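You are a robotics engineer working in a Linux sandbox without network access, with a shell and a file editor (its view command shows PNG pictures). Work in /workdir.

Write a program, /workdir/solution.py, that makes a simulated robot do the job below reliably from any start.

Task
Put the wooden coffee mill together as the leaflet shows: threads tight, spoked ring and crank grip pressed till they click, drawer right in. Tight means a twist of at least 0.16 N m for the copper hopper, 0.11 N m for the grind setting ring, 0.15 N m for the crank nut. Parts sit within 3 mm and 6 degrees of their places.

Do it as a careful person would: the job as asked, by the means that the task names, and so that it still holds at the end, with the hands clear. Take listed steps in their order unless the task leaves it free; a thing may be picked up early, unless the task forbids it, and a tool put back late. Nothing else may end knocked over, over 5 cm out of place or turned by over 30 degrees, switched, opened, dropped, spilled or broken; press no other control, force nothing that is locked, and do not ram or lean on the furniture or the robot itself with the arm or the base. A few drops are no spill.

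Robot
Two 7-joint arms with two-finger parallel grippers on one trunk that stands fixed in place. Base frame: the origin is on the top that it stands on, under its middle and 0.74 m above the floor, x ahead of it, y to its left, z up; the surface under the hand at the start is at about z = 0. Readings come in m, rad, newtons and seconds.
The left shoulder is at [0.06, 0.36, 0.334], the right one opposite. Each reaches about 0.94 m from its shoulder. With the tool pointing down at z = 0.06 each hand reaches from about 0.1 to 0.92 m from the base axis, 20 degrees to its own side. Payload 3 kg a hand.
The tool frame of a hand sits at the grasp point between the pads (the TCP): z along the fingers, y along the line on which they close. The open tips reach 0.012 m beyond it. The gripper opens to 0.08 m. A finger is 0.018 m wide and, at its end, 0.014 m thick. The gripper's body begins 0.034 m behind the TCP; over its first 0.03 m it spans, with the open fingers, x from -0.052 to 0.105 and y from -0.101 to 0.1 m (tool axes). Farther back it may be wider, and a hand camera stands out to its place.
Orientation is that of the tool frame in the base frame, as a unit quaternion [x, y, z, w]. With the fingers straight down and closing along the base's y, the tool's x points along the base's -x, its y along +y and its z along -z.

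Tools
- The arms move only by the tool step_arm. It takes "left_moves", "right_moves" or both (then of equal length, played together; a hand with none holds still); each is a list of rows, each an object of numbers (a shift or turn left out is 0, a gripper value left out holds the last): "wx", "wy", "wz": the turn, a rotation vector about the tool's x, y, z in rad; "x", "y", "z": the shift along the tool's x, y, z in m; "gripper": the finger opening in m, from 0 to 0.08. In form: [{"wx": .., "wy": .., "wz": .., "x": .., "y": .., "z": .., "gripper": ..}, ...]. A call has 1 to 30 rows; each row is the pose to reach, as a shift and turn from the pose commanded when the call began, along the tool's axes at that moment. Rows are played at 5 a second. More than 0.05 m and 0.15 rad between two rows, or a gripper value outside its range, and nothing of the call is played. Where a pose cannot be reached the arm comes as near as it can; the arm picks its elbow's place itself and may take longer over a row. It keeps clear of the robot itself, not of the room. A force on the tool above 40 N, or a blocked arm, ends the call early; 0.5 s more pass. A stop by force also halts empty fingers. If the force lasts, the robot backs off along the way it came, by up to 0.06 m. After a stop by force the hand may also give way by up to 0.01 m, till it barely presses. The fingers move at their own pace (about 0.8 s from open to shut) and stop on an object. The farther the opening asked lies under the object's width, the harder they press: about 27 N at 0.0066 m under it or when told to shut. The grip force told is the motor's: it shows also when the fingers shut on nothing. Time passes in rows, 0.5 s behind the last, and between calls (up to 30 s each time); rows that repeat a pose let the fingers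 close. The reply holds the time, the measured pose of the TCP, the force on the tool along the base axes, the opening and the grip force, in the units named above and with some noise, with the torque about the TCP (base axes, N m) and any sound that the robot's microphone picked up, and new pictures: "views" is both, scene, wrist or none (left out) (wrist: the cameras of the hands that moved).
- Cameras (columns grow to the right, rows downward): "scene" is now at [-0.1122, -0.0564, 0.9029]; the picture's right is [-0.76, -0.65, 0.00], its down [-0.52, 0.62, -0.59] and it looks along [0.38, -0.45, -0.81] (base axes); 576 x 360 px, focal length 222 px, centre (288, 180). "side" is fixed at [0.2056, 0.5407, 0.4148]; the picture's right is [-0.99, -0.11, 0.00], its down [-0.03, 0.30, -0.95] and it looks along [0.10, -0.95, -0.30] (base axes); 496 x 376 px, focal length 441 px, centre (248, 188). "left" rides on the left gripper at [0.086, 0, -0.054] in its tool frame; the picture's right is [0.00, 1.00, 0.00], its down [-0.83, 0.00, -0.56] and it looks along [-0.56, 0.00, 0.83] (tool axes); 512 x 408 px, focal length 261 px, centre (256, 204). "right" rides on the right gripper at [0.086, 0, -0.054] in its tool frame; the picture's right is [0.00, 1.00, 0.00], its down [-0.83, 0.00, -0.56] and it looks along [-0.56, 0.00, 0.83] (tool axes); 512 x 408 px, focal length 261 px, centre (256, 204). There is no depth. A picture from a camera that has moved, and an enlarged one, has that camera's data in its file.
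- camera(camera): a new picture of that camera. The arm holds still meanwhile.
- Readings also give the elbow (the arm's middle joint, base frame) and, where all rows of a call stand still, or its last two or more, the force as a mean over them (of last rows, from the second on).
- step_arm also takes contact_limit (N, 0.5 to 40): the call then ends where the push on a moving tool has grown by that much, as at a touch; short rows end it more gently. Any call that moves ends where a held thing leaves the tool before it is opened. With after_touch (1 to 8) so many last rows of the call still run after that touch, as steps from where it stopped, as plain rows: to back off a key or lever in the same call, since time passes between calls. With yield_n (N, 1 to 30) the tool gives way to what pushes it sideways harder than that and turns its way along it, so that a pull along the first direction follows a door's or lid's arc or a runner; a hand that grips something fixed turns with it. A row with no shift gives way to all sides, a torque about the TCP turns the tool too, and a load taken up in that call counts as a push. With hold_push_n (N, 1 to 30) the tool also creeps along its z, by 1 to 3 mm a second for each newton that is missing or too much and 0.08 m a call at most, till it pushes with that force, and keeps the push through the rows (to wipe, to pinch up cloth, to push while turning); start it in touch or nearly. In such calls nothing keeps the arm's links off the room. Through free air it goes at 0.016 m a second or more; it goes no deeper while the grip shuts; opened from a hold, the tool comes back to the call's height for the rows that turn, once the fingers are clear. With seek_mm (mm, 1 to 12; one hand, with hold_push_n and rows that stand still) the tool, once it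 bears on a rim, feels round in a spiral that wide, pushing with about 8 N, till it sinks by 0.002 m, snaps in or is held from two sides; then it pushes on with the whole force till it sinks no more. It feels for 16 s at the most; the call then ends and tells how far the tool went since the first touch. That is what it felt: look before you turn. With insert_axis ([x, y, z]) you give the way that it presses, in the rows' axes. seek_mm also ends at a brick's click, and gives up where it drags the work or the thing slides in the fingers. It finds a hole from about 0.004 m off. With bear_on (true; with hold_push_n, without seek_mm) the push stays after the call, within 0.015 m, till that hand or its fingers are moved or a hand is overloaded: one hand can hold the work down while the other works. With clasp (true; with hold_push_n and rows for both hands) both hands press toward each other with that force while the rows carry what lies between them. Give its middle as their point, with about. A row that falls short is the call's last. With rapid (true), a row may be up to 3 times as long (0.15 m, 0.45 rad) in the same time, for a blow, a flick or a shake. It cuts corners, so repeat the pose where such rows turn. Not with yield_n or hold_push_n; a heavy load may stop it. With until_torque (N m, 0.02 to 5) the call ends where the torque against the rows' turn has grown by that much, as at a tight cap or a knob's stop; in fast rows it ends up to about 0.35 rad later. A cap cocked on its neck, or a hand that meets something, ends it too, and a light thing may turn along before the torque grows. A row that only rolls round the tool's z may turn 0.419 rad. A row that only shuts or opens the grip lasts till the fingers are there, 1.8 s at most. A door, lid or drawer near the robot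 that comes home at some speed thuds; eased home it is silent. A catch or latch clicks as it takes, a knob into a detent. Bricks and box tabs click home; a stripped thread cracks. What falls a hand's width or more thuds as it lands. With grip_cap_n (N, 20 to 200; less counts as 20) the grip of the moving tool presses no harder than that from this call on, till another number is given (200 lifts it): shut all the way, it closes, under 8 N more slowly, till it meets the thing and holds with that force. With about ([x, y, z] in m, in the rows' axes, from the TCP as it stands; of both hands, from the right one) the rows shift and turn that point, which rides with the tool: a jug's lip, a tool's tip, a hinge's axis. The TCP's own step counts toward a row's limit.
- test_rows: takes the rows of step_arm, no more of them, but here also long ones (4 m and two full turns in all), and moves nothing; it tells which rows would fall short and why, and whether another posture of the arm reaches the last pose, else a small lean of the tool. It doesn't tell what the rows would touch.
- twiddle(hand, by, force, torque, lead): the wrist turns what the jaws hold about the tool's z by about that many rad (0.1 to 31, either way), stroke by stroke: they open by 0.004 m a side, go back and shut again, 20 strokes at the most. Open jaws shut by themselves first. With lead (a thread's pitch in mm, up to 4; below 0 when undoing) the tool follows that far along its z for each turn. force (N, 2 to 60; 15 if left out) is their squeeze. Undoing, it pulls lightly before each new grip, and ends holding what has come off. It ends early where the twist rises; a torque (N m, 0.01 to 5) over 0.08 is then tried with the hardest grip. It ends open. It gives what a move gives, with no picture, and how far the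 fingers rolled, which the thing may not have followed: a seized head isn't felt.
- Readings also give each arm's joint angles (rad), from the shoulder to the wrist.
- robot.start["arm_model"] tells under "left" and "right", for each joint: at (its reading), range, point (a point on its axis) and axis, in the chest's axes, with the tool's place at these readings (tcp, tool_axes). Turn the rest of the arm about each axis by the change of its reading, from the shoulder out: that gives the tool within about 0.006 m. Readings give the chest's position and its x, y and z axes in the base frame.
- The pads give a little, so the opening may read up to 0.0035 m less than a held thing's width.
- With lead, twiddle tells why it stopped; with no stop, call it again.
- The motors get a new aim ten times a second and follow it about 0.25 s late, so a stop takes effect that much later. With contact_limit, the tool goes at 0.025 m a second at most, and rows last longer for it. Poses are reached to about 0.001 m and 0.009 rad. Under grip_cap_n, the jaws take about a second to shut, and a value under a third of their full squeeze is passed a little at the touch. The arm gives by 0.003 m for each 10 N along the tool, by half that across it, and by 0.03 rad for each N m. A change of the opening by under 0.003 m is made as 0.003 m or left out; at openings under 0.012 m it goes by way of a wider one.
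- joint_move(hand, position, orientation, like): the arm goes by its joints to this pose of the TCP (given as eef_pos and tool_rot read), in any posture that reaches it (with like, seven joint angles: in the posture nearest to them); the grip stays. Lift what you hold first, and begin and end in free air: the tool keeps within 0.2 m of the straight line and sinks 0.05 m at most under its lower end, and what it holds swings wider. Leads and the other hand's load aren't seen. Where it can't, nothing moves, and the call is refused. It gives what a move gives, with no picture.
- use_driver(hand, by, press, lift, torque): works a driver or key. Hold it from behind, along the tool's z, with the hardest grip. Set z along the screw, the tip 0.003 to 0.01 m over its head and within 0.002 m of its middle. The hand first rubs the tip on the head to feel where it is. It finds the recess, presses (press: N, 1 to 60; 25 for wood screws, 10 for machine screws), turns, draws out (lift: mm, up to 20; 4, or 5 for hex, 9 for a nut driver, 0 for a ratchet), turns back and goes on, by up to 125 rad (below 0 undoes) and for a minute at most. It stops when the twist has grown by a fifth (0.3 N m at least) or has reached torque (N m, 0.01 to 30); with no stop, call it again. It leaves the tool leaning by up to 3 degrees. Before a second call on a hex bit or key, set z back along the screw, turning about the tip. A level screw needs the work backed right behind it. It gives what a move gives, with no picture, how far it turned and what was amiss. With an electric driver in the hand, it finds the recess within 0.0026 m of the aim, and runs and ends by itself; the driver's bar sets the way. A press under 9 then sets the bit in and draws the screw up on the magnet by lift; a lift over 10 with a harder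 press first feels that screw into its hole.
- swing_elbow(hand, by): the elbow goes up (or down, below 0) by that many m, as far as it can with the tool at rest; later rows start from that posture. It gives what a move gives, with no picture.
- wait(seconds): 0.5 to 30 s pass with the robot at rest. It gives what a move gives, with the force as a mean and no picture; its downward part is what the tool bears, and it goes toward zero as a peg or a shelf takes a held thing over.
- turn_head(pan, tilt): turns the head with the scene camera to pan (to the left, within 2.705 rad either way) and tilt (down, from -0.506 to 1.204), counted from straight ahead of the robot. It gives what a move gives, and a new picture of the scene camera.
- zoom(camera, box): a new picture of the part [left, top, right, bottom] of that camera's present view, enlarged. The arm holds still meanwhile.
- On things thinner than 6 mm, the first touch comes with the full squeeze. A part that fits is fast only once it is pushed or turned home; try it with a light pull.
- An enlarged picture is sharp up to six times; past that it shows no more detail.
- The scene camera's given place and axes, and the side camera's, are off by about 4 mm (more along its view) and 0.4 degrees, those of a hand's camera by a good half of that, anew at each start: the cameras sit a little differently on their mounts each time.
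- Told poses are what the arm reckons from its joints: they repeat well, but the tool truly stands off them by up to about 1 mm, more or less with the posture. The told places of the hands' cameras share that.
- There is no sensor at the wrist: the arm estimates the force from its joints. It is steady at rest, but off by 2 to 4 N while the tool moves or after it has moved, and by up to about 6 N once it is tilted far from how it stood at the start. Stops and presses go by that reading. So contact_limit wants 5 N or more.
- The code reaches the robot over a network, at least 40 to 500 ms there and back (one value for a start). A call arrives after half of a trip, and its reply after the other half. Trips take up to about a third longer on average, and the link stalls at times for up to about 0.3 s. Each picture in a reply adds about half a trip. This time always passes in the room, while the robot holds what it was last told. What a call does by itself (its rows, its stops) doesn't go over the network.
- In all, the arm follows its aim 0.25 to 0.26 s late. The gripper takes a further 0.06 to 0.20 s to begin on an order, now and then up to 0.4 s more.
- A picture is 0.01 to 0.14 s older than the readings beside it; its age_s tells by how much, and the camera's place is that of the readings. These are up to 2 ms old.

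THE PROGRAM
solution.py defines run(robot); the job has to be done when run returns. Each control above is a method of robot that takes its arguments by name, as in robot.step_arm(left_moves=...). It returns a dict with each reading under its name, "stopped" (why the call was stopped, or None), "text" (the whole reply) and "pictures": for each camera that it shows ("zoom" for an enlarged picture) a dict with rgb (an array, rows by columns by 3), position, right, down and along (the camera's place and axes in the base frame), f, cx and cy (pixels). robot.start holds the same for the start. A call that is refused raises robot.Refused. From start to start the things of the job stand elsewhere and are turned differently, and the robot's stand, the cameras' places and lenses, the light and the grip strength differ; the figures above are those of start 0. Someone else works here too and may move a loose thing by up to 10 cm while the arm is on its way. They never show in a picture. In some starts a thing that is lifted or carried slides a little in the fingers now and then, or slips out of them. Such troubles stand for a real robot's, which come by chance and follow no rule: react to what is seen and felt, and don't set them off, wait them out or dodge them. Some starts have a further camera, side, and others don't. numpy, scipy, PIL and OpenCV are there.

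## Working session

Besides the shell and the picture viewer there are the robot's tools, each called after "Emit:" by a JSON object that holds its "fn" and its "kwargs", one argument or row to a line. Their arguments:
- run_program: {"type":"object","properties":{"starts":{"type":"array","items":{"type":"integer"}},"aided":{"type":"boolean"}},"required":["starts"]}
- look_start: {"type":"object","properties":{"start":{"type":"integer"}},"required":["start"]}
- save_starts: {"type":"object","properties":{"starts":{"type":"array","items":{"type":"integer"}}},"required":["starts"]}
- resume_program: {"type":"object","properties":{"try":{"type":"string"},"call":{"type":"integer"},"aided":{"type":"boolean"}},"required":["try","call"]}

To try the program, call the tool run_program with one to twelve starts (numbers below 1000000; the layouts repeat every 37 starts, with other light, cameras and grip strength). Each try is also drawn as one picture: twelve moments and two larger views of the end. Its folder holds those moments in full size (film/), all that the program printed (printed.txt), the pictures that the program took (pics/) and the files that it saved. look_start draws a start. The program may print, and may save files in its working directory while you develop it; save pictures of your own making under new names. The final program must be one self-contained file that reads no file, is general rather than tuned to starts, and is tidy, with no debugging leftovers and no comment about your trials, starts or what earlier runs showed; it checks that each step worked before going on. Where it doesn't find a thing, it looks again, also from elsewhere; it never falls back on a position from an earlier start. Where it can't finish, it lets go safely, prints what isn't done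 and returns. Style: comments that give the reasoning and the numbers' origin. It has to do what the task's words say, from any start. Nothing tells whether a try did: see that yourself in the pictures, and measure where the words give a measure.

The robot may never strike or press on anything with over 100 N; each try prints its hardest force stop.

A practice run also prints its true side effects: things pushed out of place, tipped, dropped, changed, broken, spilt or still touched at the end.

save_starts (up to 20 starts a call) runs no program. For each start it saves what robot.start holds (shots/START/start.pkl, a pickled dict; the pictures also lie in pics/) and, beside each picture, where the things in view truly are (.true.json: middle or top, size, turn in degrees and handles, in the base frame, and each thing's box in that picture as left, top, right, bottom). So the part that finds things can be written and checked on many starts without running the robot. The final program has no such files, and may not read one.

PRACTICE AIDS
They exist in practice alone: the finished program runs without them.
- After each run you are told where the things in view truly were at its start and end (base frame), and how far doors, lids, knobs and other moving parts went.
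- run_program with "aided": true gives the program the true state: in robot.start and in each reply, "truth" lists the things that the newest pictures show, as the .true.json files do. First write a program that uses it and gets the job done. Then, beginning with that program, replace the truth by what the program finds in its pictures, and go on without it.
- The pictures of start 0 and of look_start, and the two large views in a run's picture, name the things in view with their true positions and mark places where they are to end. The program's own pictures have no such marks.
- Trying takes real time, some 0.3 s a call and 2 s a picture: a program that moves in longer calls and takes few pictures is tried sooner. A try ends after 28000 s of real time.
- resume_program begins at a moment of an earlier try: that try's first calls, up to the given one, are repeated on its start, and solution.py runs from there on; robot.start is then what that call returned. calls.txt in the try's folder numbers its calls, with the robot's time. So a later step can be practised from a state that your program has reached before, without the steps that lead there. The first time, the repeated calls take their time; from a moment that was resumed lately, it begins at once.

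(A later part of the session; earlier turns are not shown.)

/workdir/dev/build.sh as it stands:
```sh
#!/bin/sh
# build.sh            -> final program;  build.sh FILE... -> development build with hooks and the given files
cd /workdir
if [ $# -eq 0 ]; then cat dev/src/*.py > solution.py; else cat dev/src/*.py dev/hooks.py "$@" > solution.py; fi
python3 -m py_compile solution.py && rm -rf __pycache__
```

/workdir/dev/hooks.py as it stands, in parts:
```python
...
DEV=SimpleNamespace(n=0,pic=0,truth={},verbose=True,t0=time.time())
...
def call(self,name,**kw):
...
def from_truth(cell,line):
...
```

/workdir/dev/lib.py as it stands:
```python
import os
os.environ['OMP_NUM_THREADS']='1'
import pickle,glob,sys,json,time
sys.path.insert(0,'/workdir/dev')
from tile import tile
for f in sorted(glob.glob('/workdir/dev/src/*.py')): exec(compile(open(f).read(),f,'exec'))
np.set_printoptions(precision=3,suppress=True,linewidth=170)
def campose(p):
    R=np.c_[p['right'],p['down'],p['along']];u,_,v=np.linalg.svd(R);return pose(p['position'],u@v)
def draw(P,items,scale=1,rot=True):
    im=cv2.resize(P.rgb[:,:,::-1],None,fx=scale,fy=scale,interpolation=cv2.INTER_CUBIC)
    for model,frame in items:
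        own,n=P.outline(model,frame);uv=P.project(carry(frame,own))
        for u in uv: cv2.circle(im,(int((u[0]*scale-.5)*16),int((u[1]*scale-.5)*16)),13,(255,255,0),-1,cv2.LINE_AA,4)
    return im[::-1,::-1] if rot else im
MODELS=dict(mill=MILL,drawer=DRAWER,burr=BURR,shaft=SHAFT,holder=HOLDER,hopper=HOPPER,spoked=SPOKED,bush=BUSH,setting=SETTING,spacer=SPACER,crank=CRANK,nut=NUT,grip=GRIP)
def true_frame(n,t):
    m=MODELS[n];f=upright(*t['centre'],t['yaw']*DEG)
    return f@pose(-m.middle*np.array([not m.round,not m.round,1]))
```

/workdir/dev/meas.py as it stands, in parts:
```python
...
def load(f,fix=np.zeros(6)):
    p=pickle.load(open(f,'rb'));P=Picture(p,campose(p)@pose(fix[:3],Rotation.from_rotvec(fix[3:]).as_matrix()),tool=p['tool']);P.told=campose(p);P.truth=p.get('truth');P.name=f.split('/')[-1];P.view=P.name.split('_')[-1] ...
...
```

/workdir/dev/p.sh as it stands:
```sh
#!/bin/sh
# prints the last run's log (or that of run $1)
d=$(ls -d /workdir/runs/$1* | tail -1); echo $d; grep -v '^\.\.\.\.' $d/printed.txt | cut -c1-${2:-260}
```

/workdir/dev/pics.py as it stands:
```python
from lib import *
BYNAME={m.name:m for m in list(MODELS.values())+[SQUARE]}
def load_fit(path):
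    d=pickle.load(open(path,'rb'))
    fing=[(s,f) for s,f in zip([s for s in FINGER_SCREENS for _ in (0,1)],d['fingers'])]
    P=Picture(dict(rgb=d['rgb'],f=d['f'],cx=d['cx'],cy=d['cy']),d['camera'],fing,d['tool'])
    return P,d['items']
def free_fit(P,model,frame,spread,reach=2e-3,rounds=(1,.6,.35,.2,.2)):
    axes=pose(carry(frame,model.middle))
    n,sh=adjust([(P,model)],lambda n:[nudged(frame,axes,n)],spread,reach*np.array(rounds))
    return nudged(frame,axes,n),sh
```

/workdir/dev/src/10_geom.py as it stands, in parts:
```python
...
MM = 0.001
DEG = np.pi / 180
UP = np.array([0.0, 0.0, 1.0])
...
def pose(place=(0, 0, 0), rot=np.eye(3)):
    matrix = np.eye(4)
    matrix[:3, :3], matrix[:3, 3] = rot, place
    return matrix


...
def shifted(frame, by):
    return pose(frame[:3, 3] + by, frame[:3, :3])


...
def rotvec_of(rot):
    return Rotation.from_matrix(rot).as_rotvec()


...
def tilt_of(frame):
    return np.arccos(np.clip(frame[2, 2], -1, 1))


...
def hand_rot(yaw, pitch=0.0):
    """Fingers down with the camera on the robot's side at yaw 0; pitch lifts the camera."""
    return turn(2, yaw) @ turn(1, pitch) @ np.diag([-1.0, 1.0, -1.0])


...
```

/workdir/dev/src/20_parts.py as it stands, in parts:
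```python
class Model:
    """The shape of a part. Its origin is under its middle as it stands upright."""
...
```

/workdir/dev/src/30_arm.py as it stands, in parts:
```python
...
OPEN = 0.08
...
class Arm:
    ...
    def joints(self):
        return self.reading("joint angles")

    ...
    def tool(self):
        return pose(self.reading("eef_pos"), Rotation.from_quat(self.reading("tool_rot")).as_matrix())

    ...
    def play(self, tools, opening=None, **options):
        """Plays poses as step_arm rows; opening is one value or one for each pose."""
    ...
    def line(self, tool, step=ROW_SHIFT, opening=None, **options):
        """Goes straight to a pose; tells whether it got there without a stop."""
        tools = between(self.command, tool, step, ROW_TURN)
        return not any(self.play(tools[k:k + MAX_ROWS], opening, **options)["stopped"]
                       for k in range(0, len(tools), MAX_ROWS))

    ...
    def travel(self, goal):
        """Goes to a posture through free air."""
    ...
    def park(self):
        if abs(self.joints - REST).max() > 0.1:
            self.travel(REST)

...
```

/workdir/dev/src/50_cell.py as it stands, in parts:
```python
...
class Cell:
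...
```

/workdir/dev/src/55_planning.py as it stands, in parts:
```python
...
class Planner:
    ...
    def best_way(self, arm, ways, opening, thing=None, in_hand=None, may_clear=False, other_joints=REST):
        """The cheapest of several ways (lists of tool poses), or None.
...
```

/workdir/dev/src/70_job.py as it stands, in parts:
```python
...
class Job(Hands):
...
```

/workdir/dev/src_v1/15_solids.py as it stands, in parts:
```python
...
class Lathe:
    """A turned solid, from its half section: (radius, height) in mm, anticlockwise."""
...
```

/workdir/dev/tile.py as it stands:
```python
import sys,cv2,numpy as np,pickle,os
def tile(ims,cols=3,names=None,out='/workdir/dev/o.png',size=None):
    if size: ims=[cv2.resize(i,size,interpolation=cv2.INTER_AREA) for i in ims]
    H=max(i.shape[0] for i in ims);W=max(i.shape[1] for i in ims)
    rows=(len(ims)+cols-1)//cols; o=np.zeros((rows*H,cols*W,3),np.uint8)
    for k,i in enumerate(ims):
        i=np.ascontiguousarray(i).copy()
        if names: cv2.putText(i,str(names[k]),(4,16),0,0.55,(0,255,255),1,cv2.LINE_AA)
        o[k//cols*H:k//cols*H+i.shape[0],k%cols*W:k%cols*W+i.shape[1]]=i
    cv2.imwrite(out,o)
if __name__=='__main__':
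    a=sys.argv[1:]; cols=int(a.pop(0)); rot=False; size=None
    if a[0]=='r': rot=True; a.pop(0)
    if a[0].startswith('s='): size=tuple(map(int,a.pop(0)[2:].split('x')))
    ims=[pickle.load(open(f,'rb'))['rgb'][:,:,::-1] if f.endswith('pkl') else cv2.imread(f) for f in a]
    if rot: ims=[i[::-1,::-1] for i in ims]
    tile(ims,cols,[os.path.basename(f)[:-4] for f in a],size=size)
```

```bash
cd /workdir; dev/p.sh 031 330
```

```text
/workdir/runs/031_start3
[ 0.    0.1   0.3   3.59 -1.34 -2.66]
x 0.3
   [-0.3   0.1   0.3   3.59 -1.34 -2.66]
   [ 0.4  -0.3   0.2   3.59 -1.34 -2.66]
   [-0.2  -0.1   0.3   3.59 -1.34 -2.66]
   [-0.5  -0.1   0.3   3.59 -1.34 -2.66]
   [-0.1  -0.5   0.2   3.59 -1.34 -2.66]
   [-0.4  -0.5   0.2   3.59 -1.34 -2.66]
   [-0.1   0.6   0.2   3.59 -1.34 -2.66]
z -0.8
   [-0.2   0.4  -0.3   3.59 -1.34 -2.66]
   [-0.1   0.7  -0.3   3.59 -1.34 -2.66]
   [-0.    0.7   0.3   3.59 -1.34 -2.66]
   [-0.3   0.5   0.2   3.59 -1.34 -2.66]
   [-0.2   0.4  -0.2   3.59  0.63 -2.66]
z -0.45
   [ 0.8   0.   -0.75  3.59  0.63 -2.66]
   [ 0.7   0.1  -0.2   3.59 -1.34 -2.66]
   [ 0.7   0.1  -0.65  3.59  0.63 -2.66]
   [ 0.7   0.2  -0.2   3.59 -1.34 -2.66]
   [ 0.7   0.2   0.15  3.59 -1.34 -2.66]
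z -1.2
   [ 1.1   0.   -0.25  3.59 -1.34 -2.66]
   [ 0.8   0.2  -0.15  3.59 -1.34 -2.66]
   [ 0.9   0.1  -0.05  3.59  0.63 -2.66]
   [ 0.8   0.    0.45  3.59  0.63 -2.66]
20 rows .4
   [ 0.5   0.2  -0.45  3.59 -1.34 -2.66]
   [ 0.4   0.1  -0.15  3.59 -1.34 -2.66]
   [ 0.2   0.3   0.35  3.59 -1.34 -2.66]
10 rows .4 cl
   [ 0.2   0.3  -0.15  3.59 -1.34 -2.66]
   [ 0.3   0.3  -0.25  3.59 -1.34 -2.66]
   [ 0.1   0.2  -0.85  3.59  0.63 -2.66]
creep
   [ 0.3  0.1 -1.3] [-0.   -1.97 -0.  ] 50.8
    still [0.  0.  0.1 0.  0.  0. ]
    back [-0.1  -0.6   0.1  -5.21  0.63  4.98]
   [ 0.2 -0.2 -3.8] [-0.    1.97 -0.01] 54.3
    still [ 0.    0.    0.    0.   -1.97  0.01]
    back [-0.6   0.7  -0.7   3.59 -1.34 -2.66]
   [ 0.2 -0.1 -2.7] [0.   1.97 0.  ] 57.6
    still [ 0.1   0.    0.2  -0.   -1.97 -0.  ]
    back [ 0.1  -0.5  -0.4   3.59 -1.34 -2.66]
   [ 0.   0.2 -2.4] [0.   1.97 0.  ] 60.9
    still [ 0.1   0.    0.1  -0.   -1.97 -0.  ]
    back [-0.7  -0.1  -0.9  -5.21  0.63  4.98]
   [ 0.1  0.1 -2.6] [0. 0. 0.] 64.2
    still [0. 0. 0. 0. 0. 0.]
    back [ 0.7   0.3  -0.5   3.59 -1.34 -2.66]
creep along z
   [ 0.16 -0.03  6.01] 67.4
   [-0.12 -0.46  5.69] 69.6
   [-0.27  0.1   3.09] 71.8
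```

```bash
cd /workdir; cat > dev/x10.py <<'E'
def run(robot):
    DEV.verbose=False
    c=Cell(robot); j=Job(c); from_truth(c,.167); a=c.right; c.left.park()
    rng=np.random.default_rng(1); out=[]
    def err(): return np.r_[(a.tool-a.command)[:3,3]*1e3,rotvec_of(a.tool[:3,:3]@a.command[:3,:3].T)*1e3]
    for yaw,pitch,p in((0,0,(.36,-.3,.30)),(40,35,(.42,-.13,.3))):
        t=pose(p,hand_rot(yaw*DEG,pitch*DEG)); w=j.best_way(a,[[t]],OPEN); a.travel(w.posture); a.line(t)
        for k in range(45):
            g=shifted(t,np.r_[rng.uniform(-2,2,2),0]*MM); a.play([g]*2); out.append(('lat',yaw,g[:3,3],a.tool[:3,3]))
        print('joint moves')
        for k in range(6):
            g=shifted(t,np.array([.3*k,0,0])*MM)
            try: r=c.call('joint_move',hand='right',position=g[:3,3].tolist(),orientation=Rotation.from_matrix(g[:3,:3]).as_quat().tolist(),like=a.joints.tolist())
            except robot.Refused as e: print(e); continue
            a.command=g; e0=err(); a.play([g]*2); e1=err(); a.play([shifted(g,-2*MM*UP*i) for i in range(1,6)]); print(e0,e1[:3],err()[:3])
    pickle.dump(out,open('lat.pkl','wb'))
    print('.'*1500)
E
dev/build.sh dev/x10.py
```

```text
(no output)
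```

Emit:
{"fn": "run_program", "kwargs": {
  "starts": [3],
  "aided": true
}}

```text
start 3: the program ran to its end; ended at 167 s after 131 calls; force stops 0; side effects: none; picture: runs/032_start3/film.png
truly, at the start (base frame, m): wooden coffee mill middle [0.423, -0.133, 0.04], turned -91.0 degrees; grounds drawer middle [0.288, -0.41, 0.022], turned 168.0 degrees; ring burr middle [0.102, -0.19, 0.01], turned -41.0 degrees; burr shaft middle [0.431, -0.3, 0.066], turned -89.0 degrees; bronze bush middle [0.262, -0.236, 0.012], turned -160.0 degrees; crank spacer middle [0.317, -0.221, 0.004], turned -138.0 degrees; mill crank middle [0.252, 0.01, 0.012], turned 62.0 degrees; copper hopper middle [0.218, -0.117, 0.028], turned 55.0 degrees; spoked bearing ring middle [0.418, 0.107, 0.01], turned -141.0 degrees; grind setting ring middle [0.299, -0.097, 0.01], turned -91.0 degrees; crank nut middle [0.395, -0.01, 0.009], turned 109.0 degrees; crank grip middle [0.326, 0.115, 0.014], turned -128.0 degrees; shaft holder middle [0.432, -0.335, 0.014], turned -89.0 degrees; leaflet middle [0.614, -0.078, 0.133], turned -89.0 degrees; mesh filter middle [0.44, 0.25, 0.032], turned -90.0 degrees; teal dripper middle [0.31, 0.239, 0.033], turned -90.0 degrees
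truly, at the end (base frame, m): wooden coffee mill middle [0.423, -0.133, 0.04], turned -91.0 degrees; grounds drawer middle [0.288, -0.41, 0.022], turned 168.0 degrees; ring burr middle [0.102, -0.19, 0.01], turned -41.0 degrees; burr shaft middle [0.431, -0.3, 0.066], turned -89.0 degrees; bronze bush middle [0.262, -0.236, 0.012], turned -160.0 degrees; crank spacer middle [0.317, -0.221, 0.004], turned -138.0 degrees; mill crank middle [0.252, 0.01, 0.012], turned 62.0 degrees; copper hopper middle [0.218, -0.117, 0.028], turned 55.0 degrees; spoked bearing ring middle [0.418, 0.107, 0.01], turned -141.0 degrees; grind setting ring middle [0.299, -0.097, 0.01], turned -91.0 degrees; crank nut middle [0.395, -0.01, 0.009], turned 109.0 degrees; crank grip middle [0.326, 0.115, 0.014], turned -128.0 degrees; leaflet middle [0.614, -0.078, 0.133], turned -89.0 degrees; shaft holder middle [0.432, -0.335, 0.014], turned -89.0 degrees
joint moves
[-0.4 -0.2  0.1  0.   0.   0. ] [-0.4 -0.2  0.1] [-0.3  0.3 -0.5]
[ 0.3 -0.1  0.2  0.  -2.   0. ] [ 0.3  0.  -0.1] [-0.1 -0.3 -0.4]
[-0.4 -0.1  0.6  0.  -2.   0. ] [-0.4 -0.1  0.2] [-0.7 -0.4  0.3]
[ 0.2  0.6  0.3  0.  -2.   0. ] [ 0.1  0.6 -0.1] [-0.4  0.4  0.2]
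[ 0.   0.1  0.5  0.  -2.   0. ] [-0.1  0.2  0.1] [-0.1  0.  -0.6]
[ 0.3 -0.4 -0.2  0.  -2.   0. ] [ 0.2 -0.4 -0.4] [-0.5 -0.2 -0.2]
joint moves
[-0.5  -0.2  -0.2  -1.27  0.54 -2.01] [-0.4 -0.3 -0.3] [-0.1 -0.5 -0.4]
[-0.2   0.3  -0.1  -1.27  0.54 -2.01] [-0.1  0.1  0. ] [ 0.   0.2 -0.6]
[-0.2   0.3  -0.5  -1.27  0.54 -2.01] [-0.2  0.3 -0.4] [-0.1  0.5 -0.1]
[ 0.4  -0.3   0.   -1.27  0.54 -2.01] [ 0.4 -0.3 -0.3] [-0.1  0.3  0.1]
[-0.2   0.1   0.3  -1.27  0.54 -2.01] [-0.2  0.1  0. ] [ 0.   0.1 -0.6]
[-0.4   0.3  -0.3  -1.27  0.54 -2.01] [-0.4  0.3 -0.3] [0.2 0.3 0.1]
............................................................................................................................................................................................................................................................................................................................................................................................................................................................................................................................................................................................................................................................................................................................................................................................................................................................................................................................................................................................................................................................................................................................................................................................................................................................................................................................................................................................................................................................................................................................................................
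```

```bash
cd /workdir; dev/p.sh 032 330; python3 - <<'E'
import pickle,numpy as np,cv2
o=pickle.load(open('/workdir/runs/032_start3/lat.pkl','rb'))
ims=[]
for yaw in(0,40):
    g=np.array([x[2] for x in o if x[1]==yaw])*1e3;t=np.array([x[3] for x in o if x[1]==yaw])*1e3;c=g.mean(0)
    im=np.full((600,600,3),255,np.uint8)
    f=lambda p:(int(300+100*(p[0]-c[0])),int(300-100*(p[1]-c[1])))
    for a,b in zip(g,t): cv2.line(im,f(a),f(b),(200,200,200)); cv2.circle(im,f(b),4,(0,0,255),-1)
    ims.append(im); print((t-g).std(0),(t-g).mean(0))
cv2.imwrite('/workdir/dev/o.png',np.hstack(ims))
E
```

```text
/workdir/runs/032_start3
joint moves
[-0.4 -0.2  0.1  0.   0.   0. ] [-0.4 -0.2  0.1] [-0.3  0.3 -0.5]
[ 0.3 -0.1  0.2  0.  -2.   0. ] [ 0.3  0.  -0.1] [-0.1 -0.3 -0.4]
[-0.4 -0.1  0.6  0.  -2.   0. ] [-0.4 -0.1  0.2] [-0.7 -0.4  0.3]
[ 0.2  0.6  0.3  0.  -2.   0. ] [ 0.1  0.6 -0.1] [-0.4  0.4  0.2]
[ 0.   0.1  0.5  0.  -2.   0. ] [-0.1  0.2  0.1] [-0.1  0.  -0.6]
[ 0.3 -0.4 -0.2  0.  -2.   0. ] [ 0.2 -0.4 -0.4] [-0.5 -0.2 -0.2]
joint moves
[-0.5  -0.2  -0.2  -1.27  0.54 -2.01] [-0.4 -0.3 -0.3] [-0.1 -0.5 -0.4]
[-0.2   0.3  -0.1  -1.27  0.54 -2.01] [-0.1  0.1  0. ] [ 0.   0.2 -0.6]
[-0.2   0.3  -0.5  -1.27  0.54 -2.01] [-0.2  0.3 -0.4] [-0.1  0.5 -0.1]
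[ 0.4  -0.3   0.   -1.27  0.54 -2.01] [ 0.4 -0.3 -0.3] [-0.1  0.3  0.1]
[-0.2   0.1   0.3  -1.27  0.54 -2.01] [-0.2  0.1  0. ] [ 0.   0.1 -0.6]
[-0.4   0.3  -0.3  -1.27  0.54 -2.01] [-0.4  0.3 -0.3] [0.2 0.3 0.1]
[0.24362883 0.35074834 0.32110919] [-0.0286224   0.07027356  0.06666667]
[0.28920182 0.24343343 0.23753882] [-0.0625038  -0.06347011 -0.28444444]
```

View /workdir/dev/o.png

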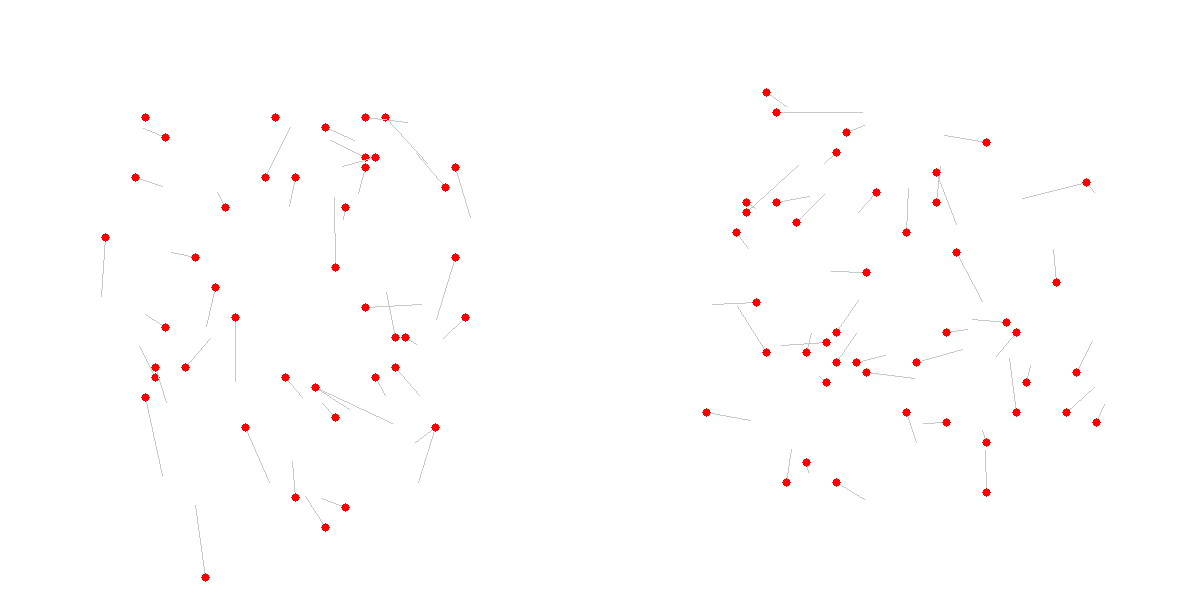

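```bash
cd /workdir; dev/p.sh 030_start21 150 | head -12; ls runs/030_start21/pics | head -12; grep "mill at" runs/030_start21/printed.txt | cut -c1-90 | sed -n '7,40p' | awk '{print $1,$5,$6,$7,$8,$NF}' | tr '\n' ';'; python3 dev/tile.py 3 runs/030_start21/fit00[123]*.jpg $(ls runs/030_start21/pics/*zoom*.png | head -2)
```

```text
/workdir/runs/030_start21
[7]   fit001 mill body at [ 395.07 -102.76   -0.14] yaw -87.4 tilt 0.0 share 0.66
[9]   fit002 mill body at [ 392.65 -105.23   -0.01] yaw -87.8 tilt 0.0 share 0.65
[11]   fit003 mill body at [ 392.03 -104.19   -0.01] yaw -87.4 tilt 0.0 share 0.64
[11] calibrated left [ 1.08  0.21 -6.41] [-7.91 -1.2  -0.04] mill [ 393.32 -104.1     4.26] -87.5785296581292
[20]   fit004 mill body at [ 393.29 -100.81    3.71] yaw -87.9 tilt 0.0 share 0.93
[22]   fit005 mill body at [ 391.76 -107.92    3.75] yaw -87.9 tilt 0.0 share 0.94
[24]   fit006 mill body at [ 385.95 -103.39    3.63] yaw -87.8 tilt 0.0 share 0.95
[24] calibrated right [ 4.14 -1.29  4.57] [ 1.66  0.16 -0.08] mill [ 390.27 -103.82   -0.85] -87.86176839198424
[24] ===== drawer
[24] plan drawer left cost 6.1+3.7 w74 pitch 30 in way ['bronze bush'] uses [('l', 3.6), ('l', 3.9), ('l', 3.7)] 3.5s
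[24]   move bronze bush right cost 1.2+0.9 w20 pitch 20 in way [] [ 0.21 -0.1 ] -> [ 0.18 -0.04] 5.2s
000_left.json
000_left.png
000_right.json
000_right.png
000_scene.json
000_scene.png
000_side.json
000_side.png
005_zoom.json
005_zoom.png
007_zoom.json
007_zoom.png
[202] [ 393.73 -103.45 -2.05] 0.88;[242] [ 392.4 -103.83 -1.48] 0.85;[267] [ 390.79 -103.69 -0.63] 0.89;[276] [ 390.88 -103.36 -0.94] 0.88;[290] [ 390.59 -103.45 -0.84] 0.87;[310] [ 390.56 -103.4 -0.78] 0.88;[360] [ 390.43 -103.13 -0.35] 0.76;[364] [ 390.73 -102.86 -0.34] 0.80;[373] [ 390.36 -103.17 -0.17] 0.85;[392] [ 392.47 -102.8 -0.55] 0.87;[417] [ 392.43 -104.1 -0.18] 0.79;[431] [ 390.61 -103.17 0.55] 0.80;
```

View /workdir/dev/o.png

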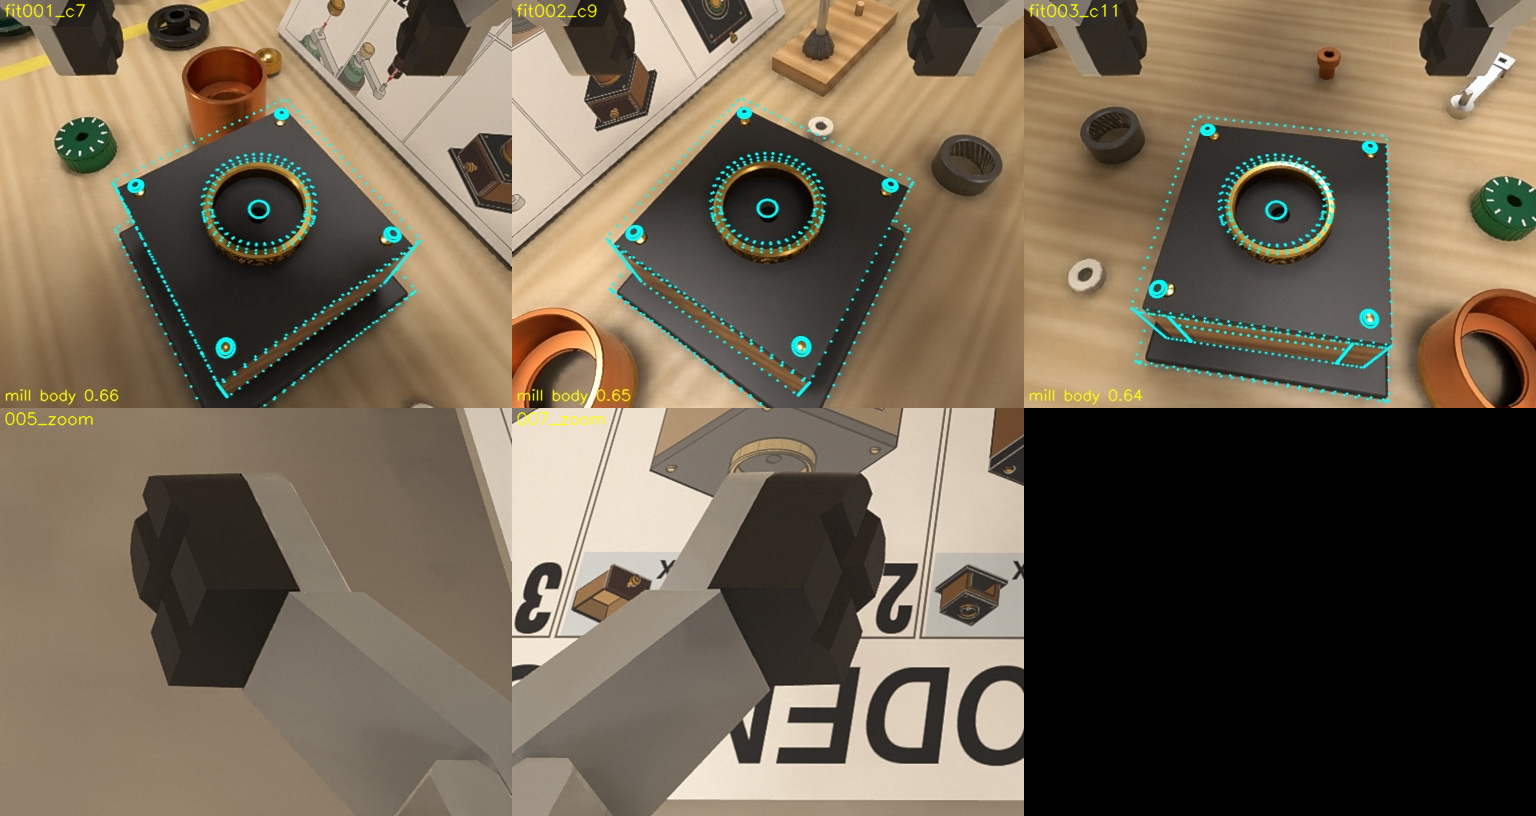

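```bash
cd /workdir; for r in 030_start21 030_start28 030_start8 029_start3 029_start25; do echo $r; dev/p.sh $r 200 | awk '/=====/{printf "\n  %s %s:",$3,$4} /in hand moved/{sub(/.*origin/,""); printf " o%s",$0} /contact_limit.: 7.0/{match($0,/\[ *[0-9.]+ +-?[0-9.]+ +[0-9.]+ *\] F/); s=substr($0,RSTART+1,RLENGTH-4); split(s,a," "); printf " (%s %s %s)",a[1],a[2],a[3]}' | grep -v "drawer\|^$" | cut -c1-430 | grep "bush\|spacer\|crank :\|grind"; done
```

```text
030_start21
  bronze bush: o [-0.45  0.31 28.47] (393.5 -104.7 199.) (393.8 -104.3 199.) (393. -103.6 199.1) (393. -103.8 199.1) (394.9 -103.5 199.1) (394.8 -103. 199.1) (392.6 -105.4 199.) (392.4 -104.9 199.) (393. -103.3 199.) (393. -103. 199.) (394.1 -104.8 199.1) (393.7 -105.2 199.) (395.5 -102.2 199.1) (395.9 -103. 199.2) (391.2 -104.3 153.7) (391.3 -104.4 153.7)
  grind setting: o [-0.94  0.31 20.82] (391.7 -103. 156.9) (391.7 -103. 156.9)
  crank spacer: o [-4.52  0.83 14.72] (391.8 -102.1 186.2) (391.2 -103.5 167.6) (391.2 -103.5 167.6)
  crank : o [ 0.26  0.64 14.66] (391.3 -103. 184.4) (391.3 -103.3 184.4) (391.4 -103. 184.5) (390.9 -103.5 183.7)
030_start28
  bronze bush: o [-9.58  0.68 30.19] (395.2 -117.5 169.7) (395.3 -117.6 156.4) (395.3 -117.6 156.4)
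  grind setting: o [-0.77 -0.15 20.68] (392.2 -117.5 157.4) (392.2 -117.8 157.4)
  crank spacer: o [-8.11 -0.2  13.62] (392. -120. 167.7) (392. -120.1 167.7)
  crank : o',arm.in_hand[:3,3]*1e3); return r
030_start8
029_start3
  bronze bush: o [ 1.15 -0.49 29.99] (423.5 -135.3 199.3)
  grind setting: o [-0.33 -0.51 20.52] (423.2 -132.7 157.3) (423.2 -132.7 157.3)
  crank spacer: o [-3.22 -0.57 16.57] (423. -131.1 186.) (423. -131.2 186.) (422.1 -130.5 186.1) (421.8 -130.4 186.1) (423.8 -129.7 167.9)
  crank : o [-0.61 -0.14 13.47] (423.8 -132.8 183.9) (423.5 -133. 183.9) (423.3 -133.1 184.1) (423.3 -133. 183.3) (422.9 -133.2 174.7) (423. -133.1 174.7)
029_start25
  bronze bush: o [-0.41 -0.68 28.14] (401.1 -101.1 168.5) (400.8 -100.8 167.4) (400.6 -101. 154.4) (400.7 -101. 154.2)
  grind setting: o [-0.07  0.14 19.62] (401.4 -99.1 157.6) (401.3 -99.1 157.6)
  crank spacer:
```

```bash
cd /workdir; dev/p.sh 030_start21 120 | grep "roll yaw\|open yaw\|shut yaw\|stay yaw"; cat > dev/t5.py <<'E'
from pics import *
P,it=load_fit('../runs/030_start21/fit050.pkl'); f=it[0][1]
prof=[(3.9,0),(11.3,0),(12,.7),(12,14.6),(11.6,15.2),(12.9,17),(14.4,22.5),(13.9,27),(11.6,32),(7.3,35.8),(0,37.1),(0,13),(3.9,13)]
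M=Model('g',[Lathe(prof)])
g,sh=free_fit(P,M,f,[.002]*3+[.03,.03,0],1e-3); print(sh,(g-f)[:3,3]*1e3)
P2,it=load_fit('../runs/030_start21/fit049.pkl'); f2=it[0][1]; g2,sh=free_fit(P2,M,f2,[.002]*3+[.03,.03,.03],1e-3); print(sh,(g2-f2)[:3,3]*1e3,tilt_of(g2)/DEG)
tile([draw(P,[(M,g)],1.8),draw(P2,[(M,g2)],1.8)],2)
E
cd dev; python3 t5.py
```

```text
[328]     open yaw 169.33 Tz 0.05 F [-3.1, -0.3, -1.0] w 36.7 grip 0.0
[329]     open yaw 169.33 Tz 0.05 F [-3.2, -0.4, -1.1] w 36.7 grip 0.1
[331]     shut yaw 169.33 Tz 0.05 F [-3.2, -0.3, -1.0] w 23.8 grip 34.0
[332]     shut yaw 169.33 Tz 0.05 F [-3.3, -0.2, -1.0] w 23.8 grip 34.3
[334]     roll yaw 167.94 Tz 0.06 F [-2.8, -0.2, -1.5] w 23.8 grip 34.2
[336]     roll yaw 165.86 Tz 0.05 F [-1.9, 0.1, 0.8] w 23.4 grip 33.8
[338]     roll yaw 164.37 Tz 0.09 F [-2.2, -0.7, 0.8] w 23.4 grip 34.2
[340]     roll yaw 162.86 Tz 0.17 F [-3.3, -2.0, 0.9] w 23.4 grip 33.8
[342]     roll yaw 161.00 Tz 0.17 F [-4.7, -1.5, 0.9] w 23.0 grip 33.6
[344]     roll yaw 159.38 Tz 0.26 F [-4.0, -0.5, 0.0] w 23.0 grip 33.9
[346]     roll yaw 157.85 Tz 0.35 F [-3.8, 0.4, -1.3] w 23.4 grip 34.2
[348]     roll yaw 155.76 Tz 0.18 F [-3.2, 0.8, -1.2] w 23.4 grip 34.3
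[349]     stay yaw 155.65 Tz 0.16 F [-3.3, 0.7, -1.2] w 23.4 grip 33.7
[352]     open yaw 155.65 Tz 0.09 F [-3.4, 1.0, -1.4] w 38.2 grip 0.1
[353]     open yaw 155.65 Tz 0.09 F [-3.1, 1.0, -1.3] w 38.2 grip 0.0
0.970405101776123 [-0.031 -0.501  0.055]
0.9664396643638611 [-0.065 -0.374 -0.459] 81.99053104947888
```

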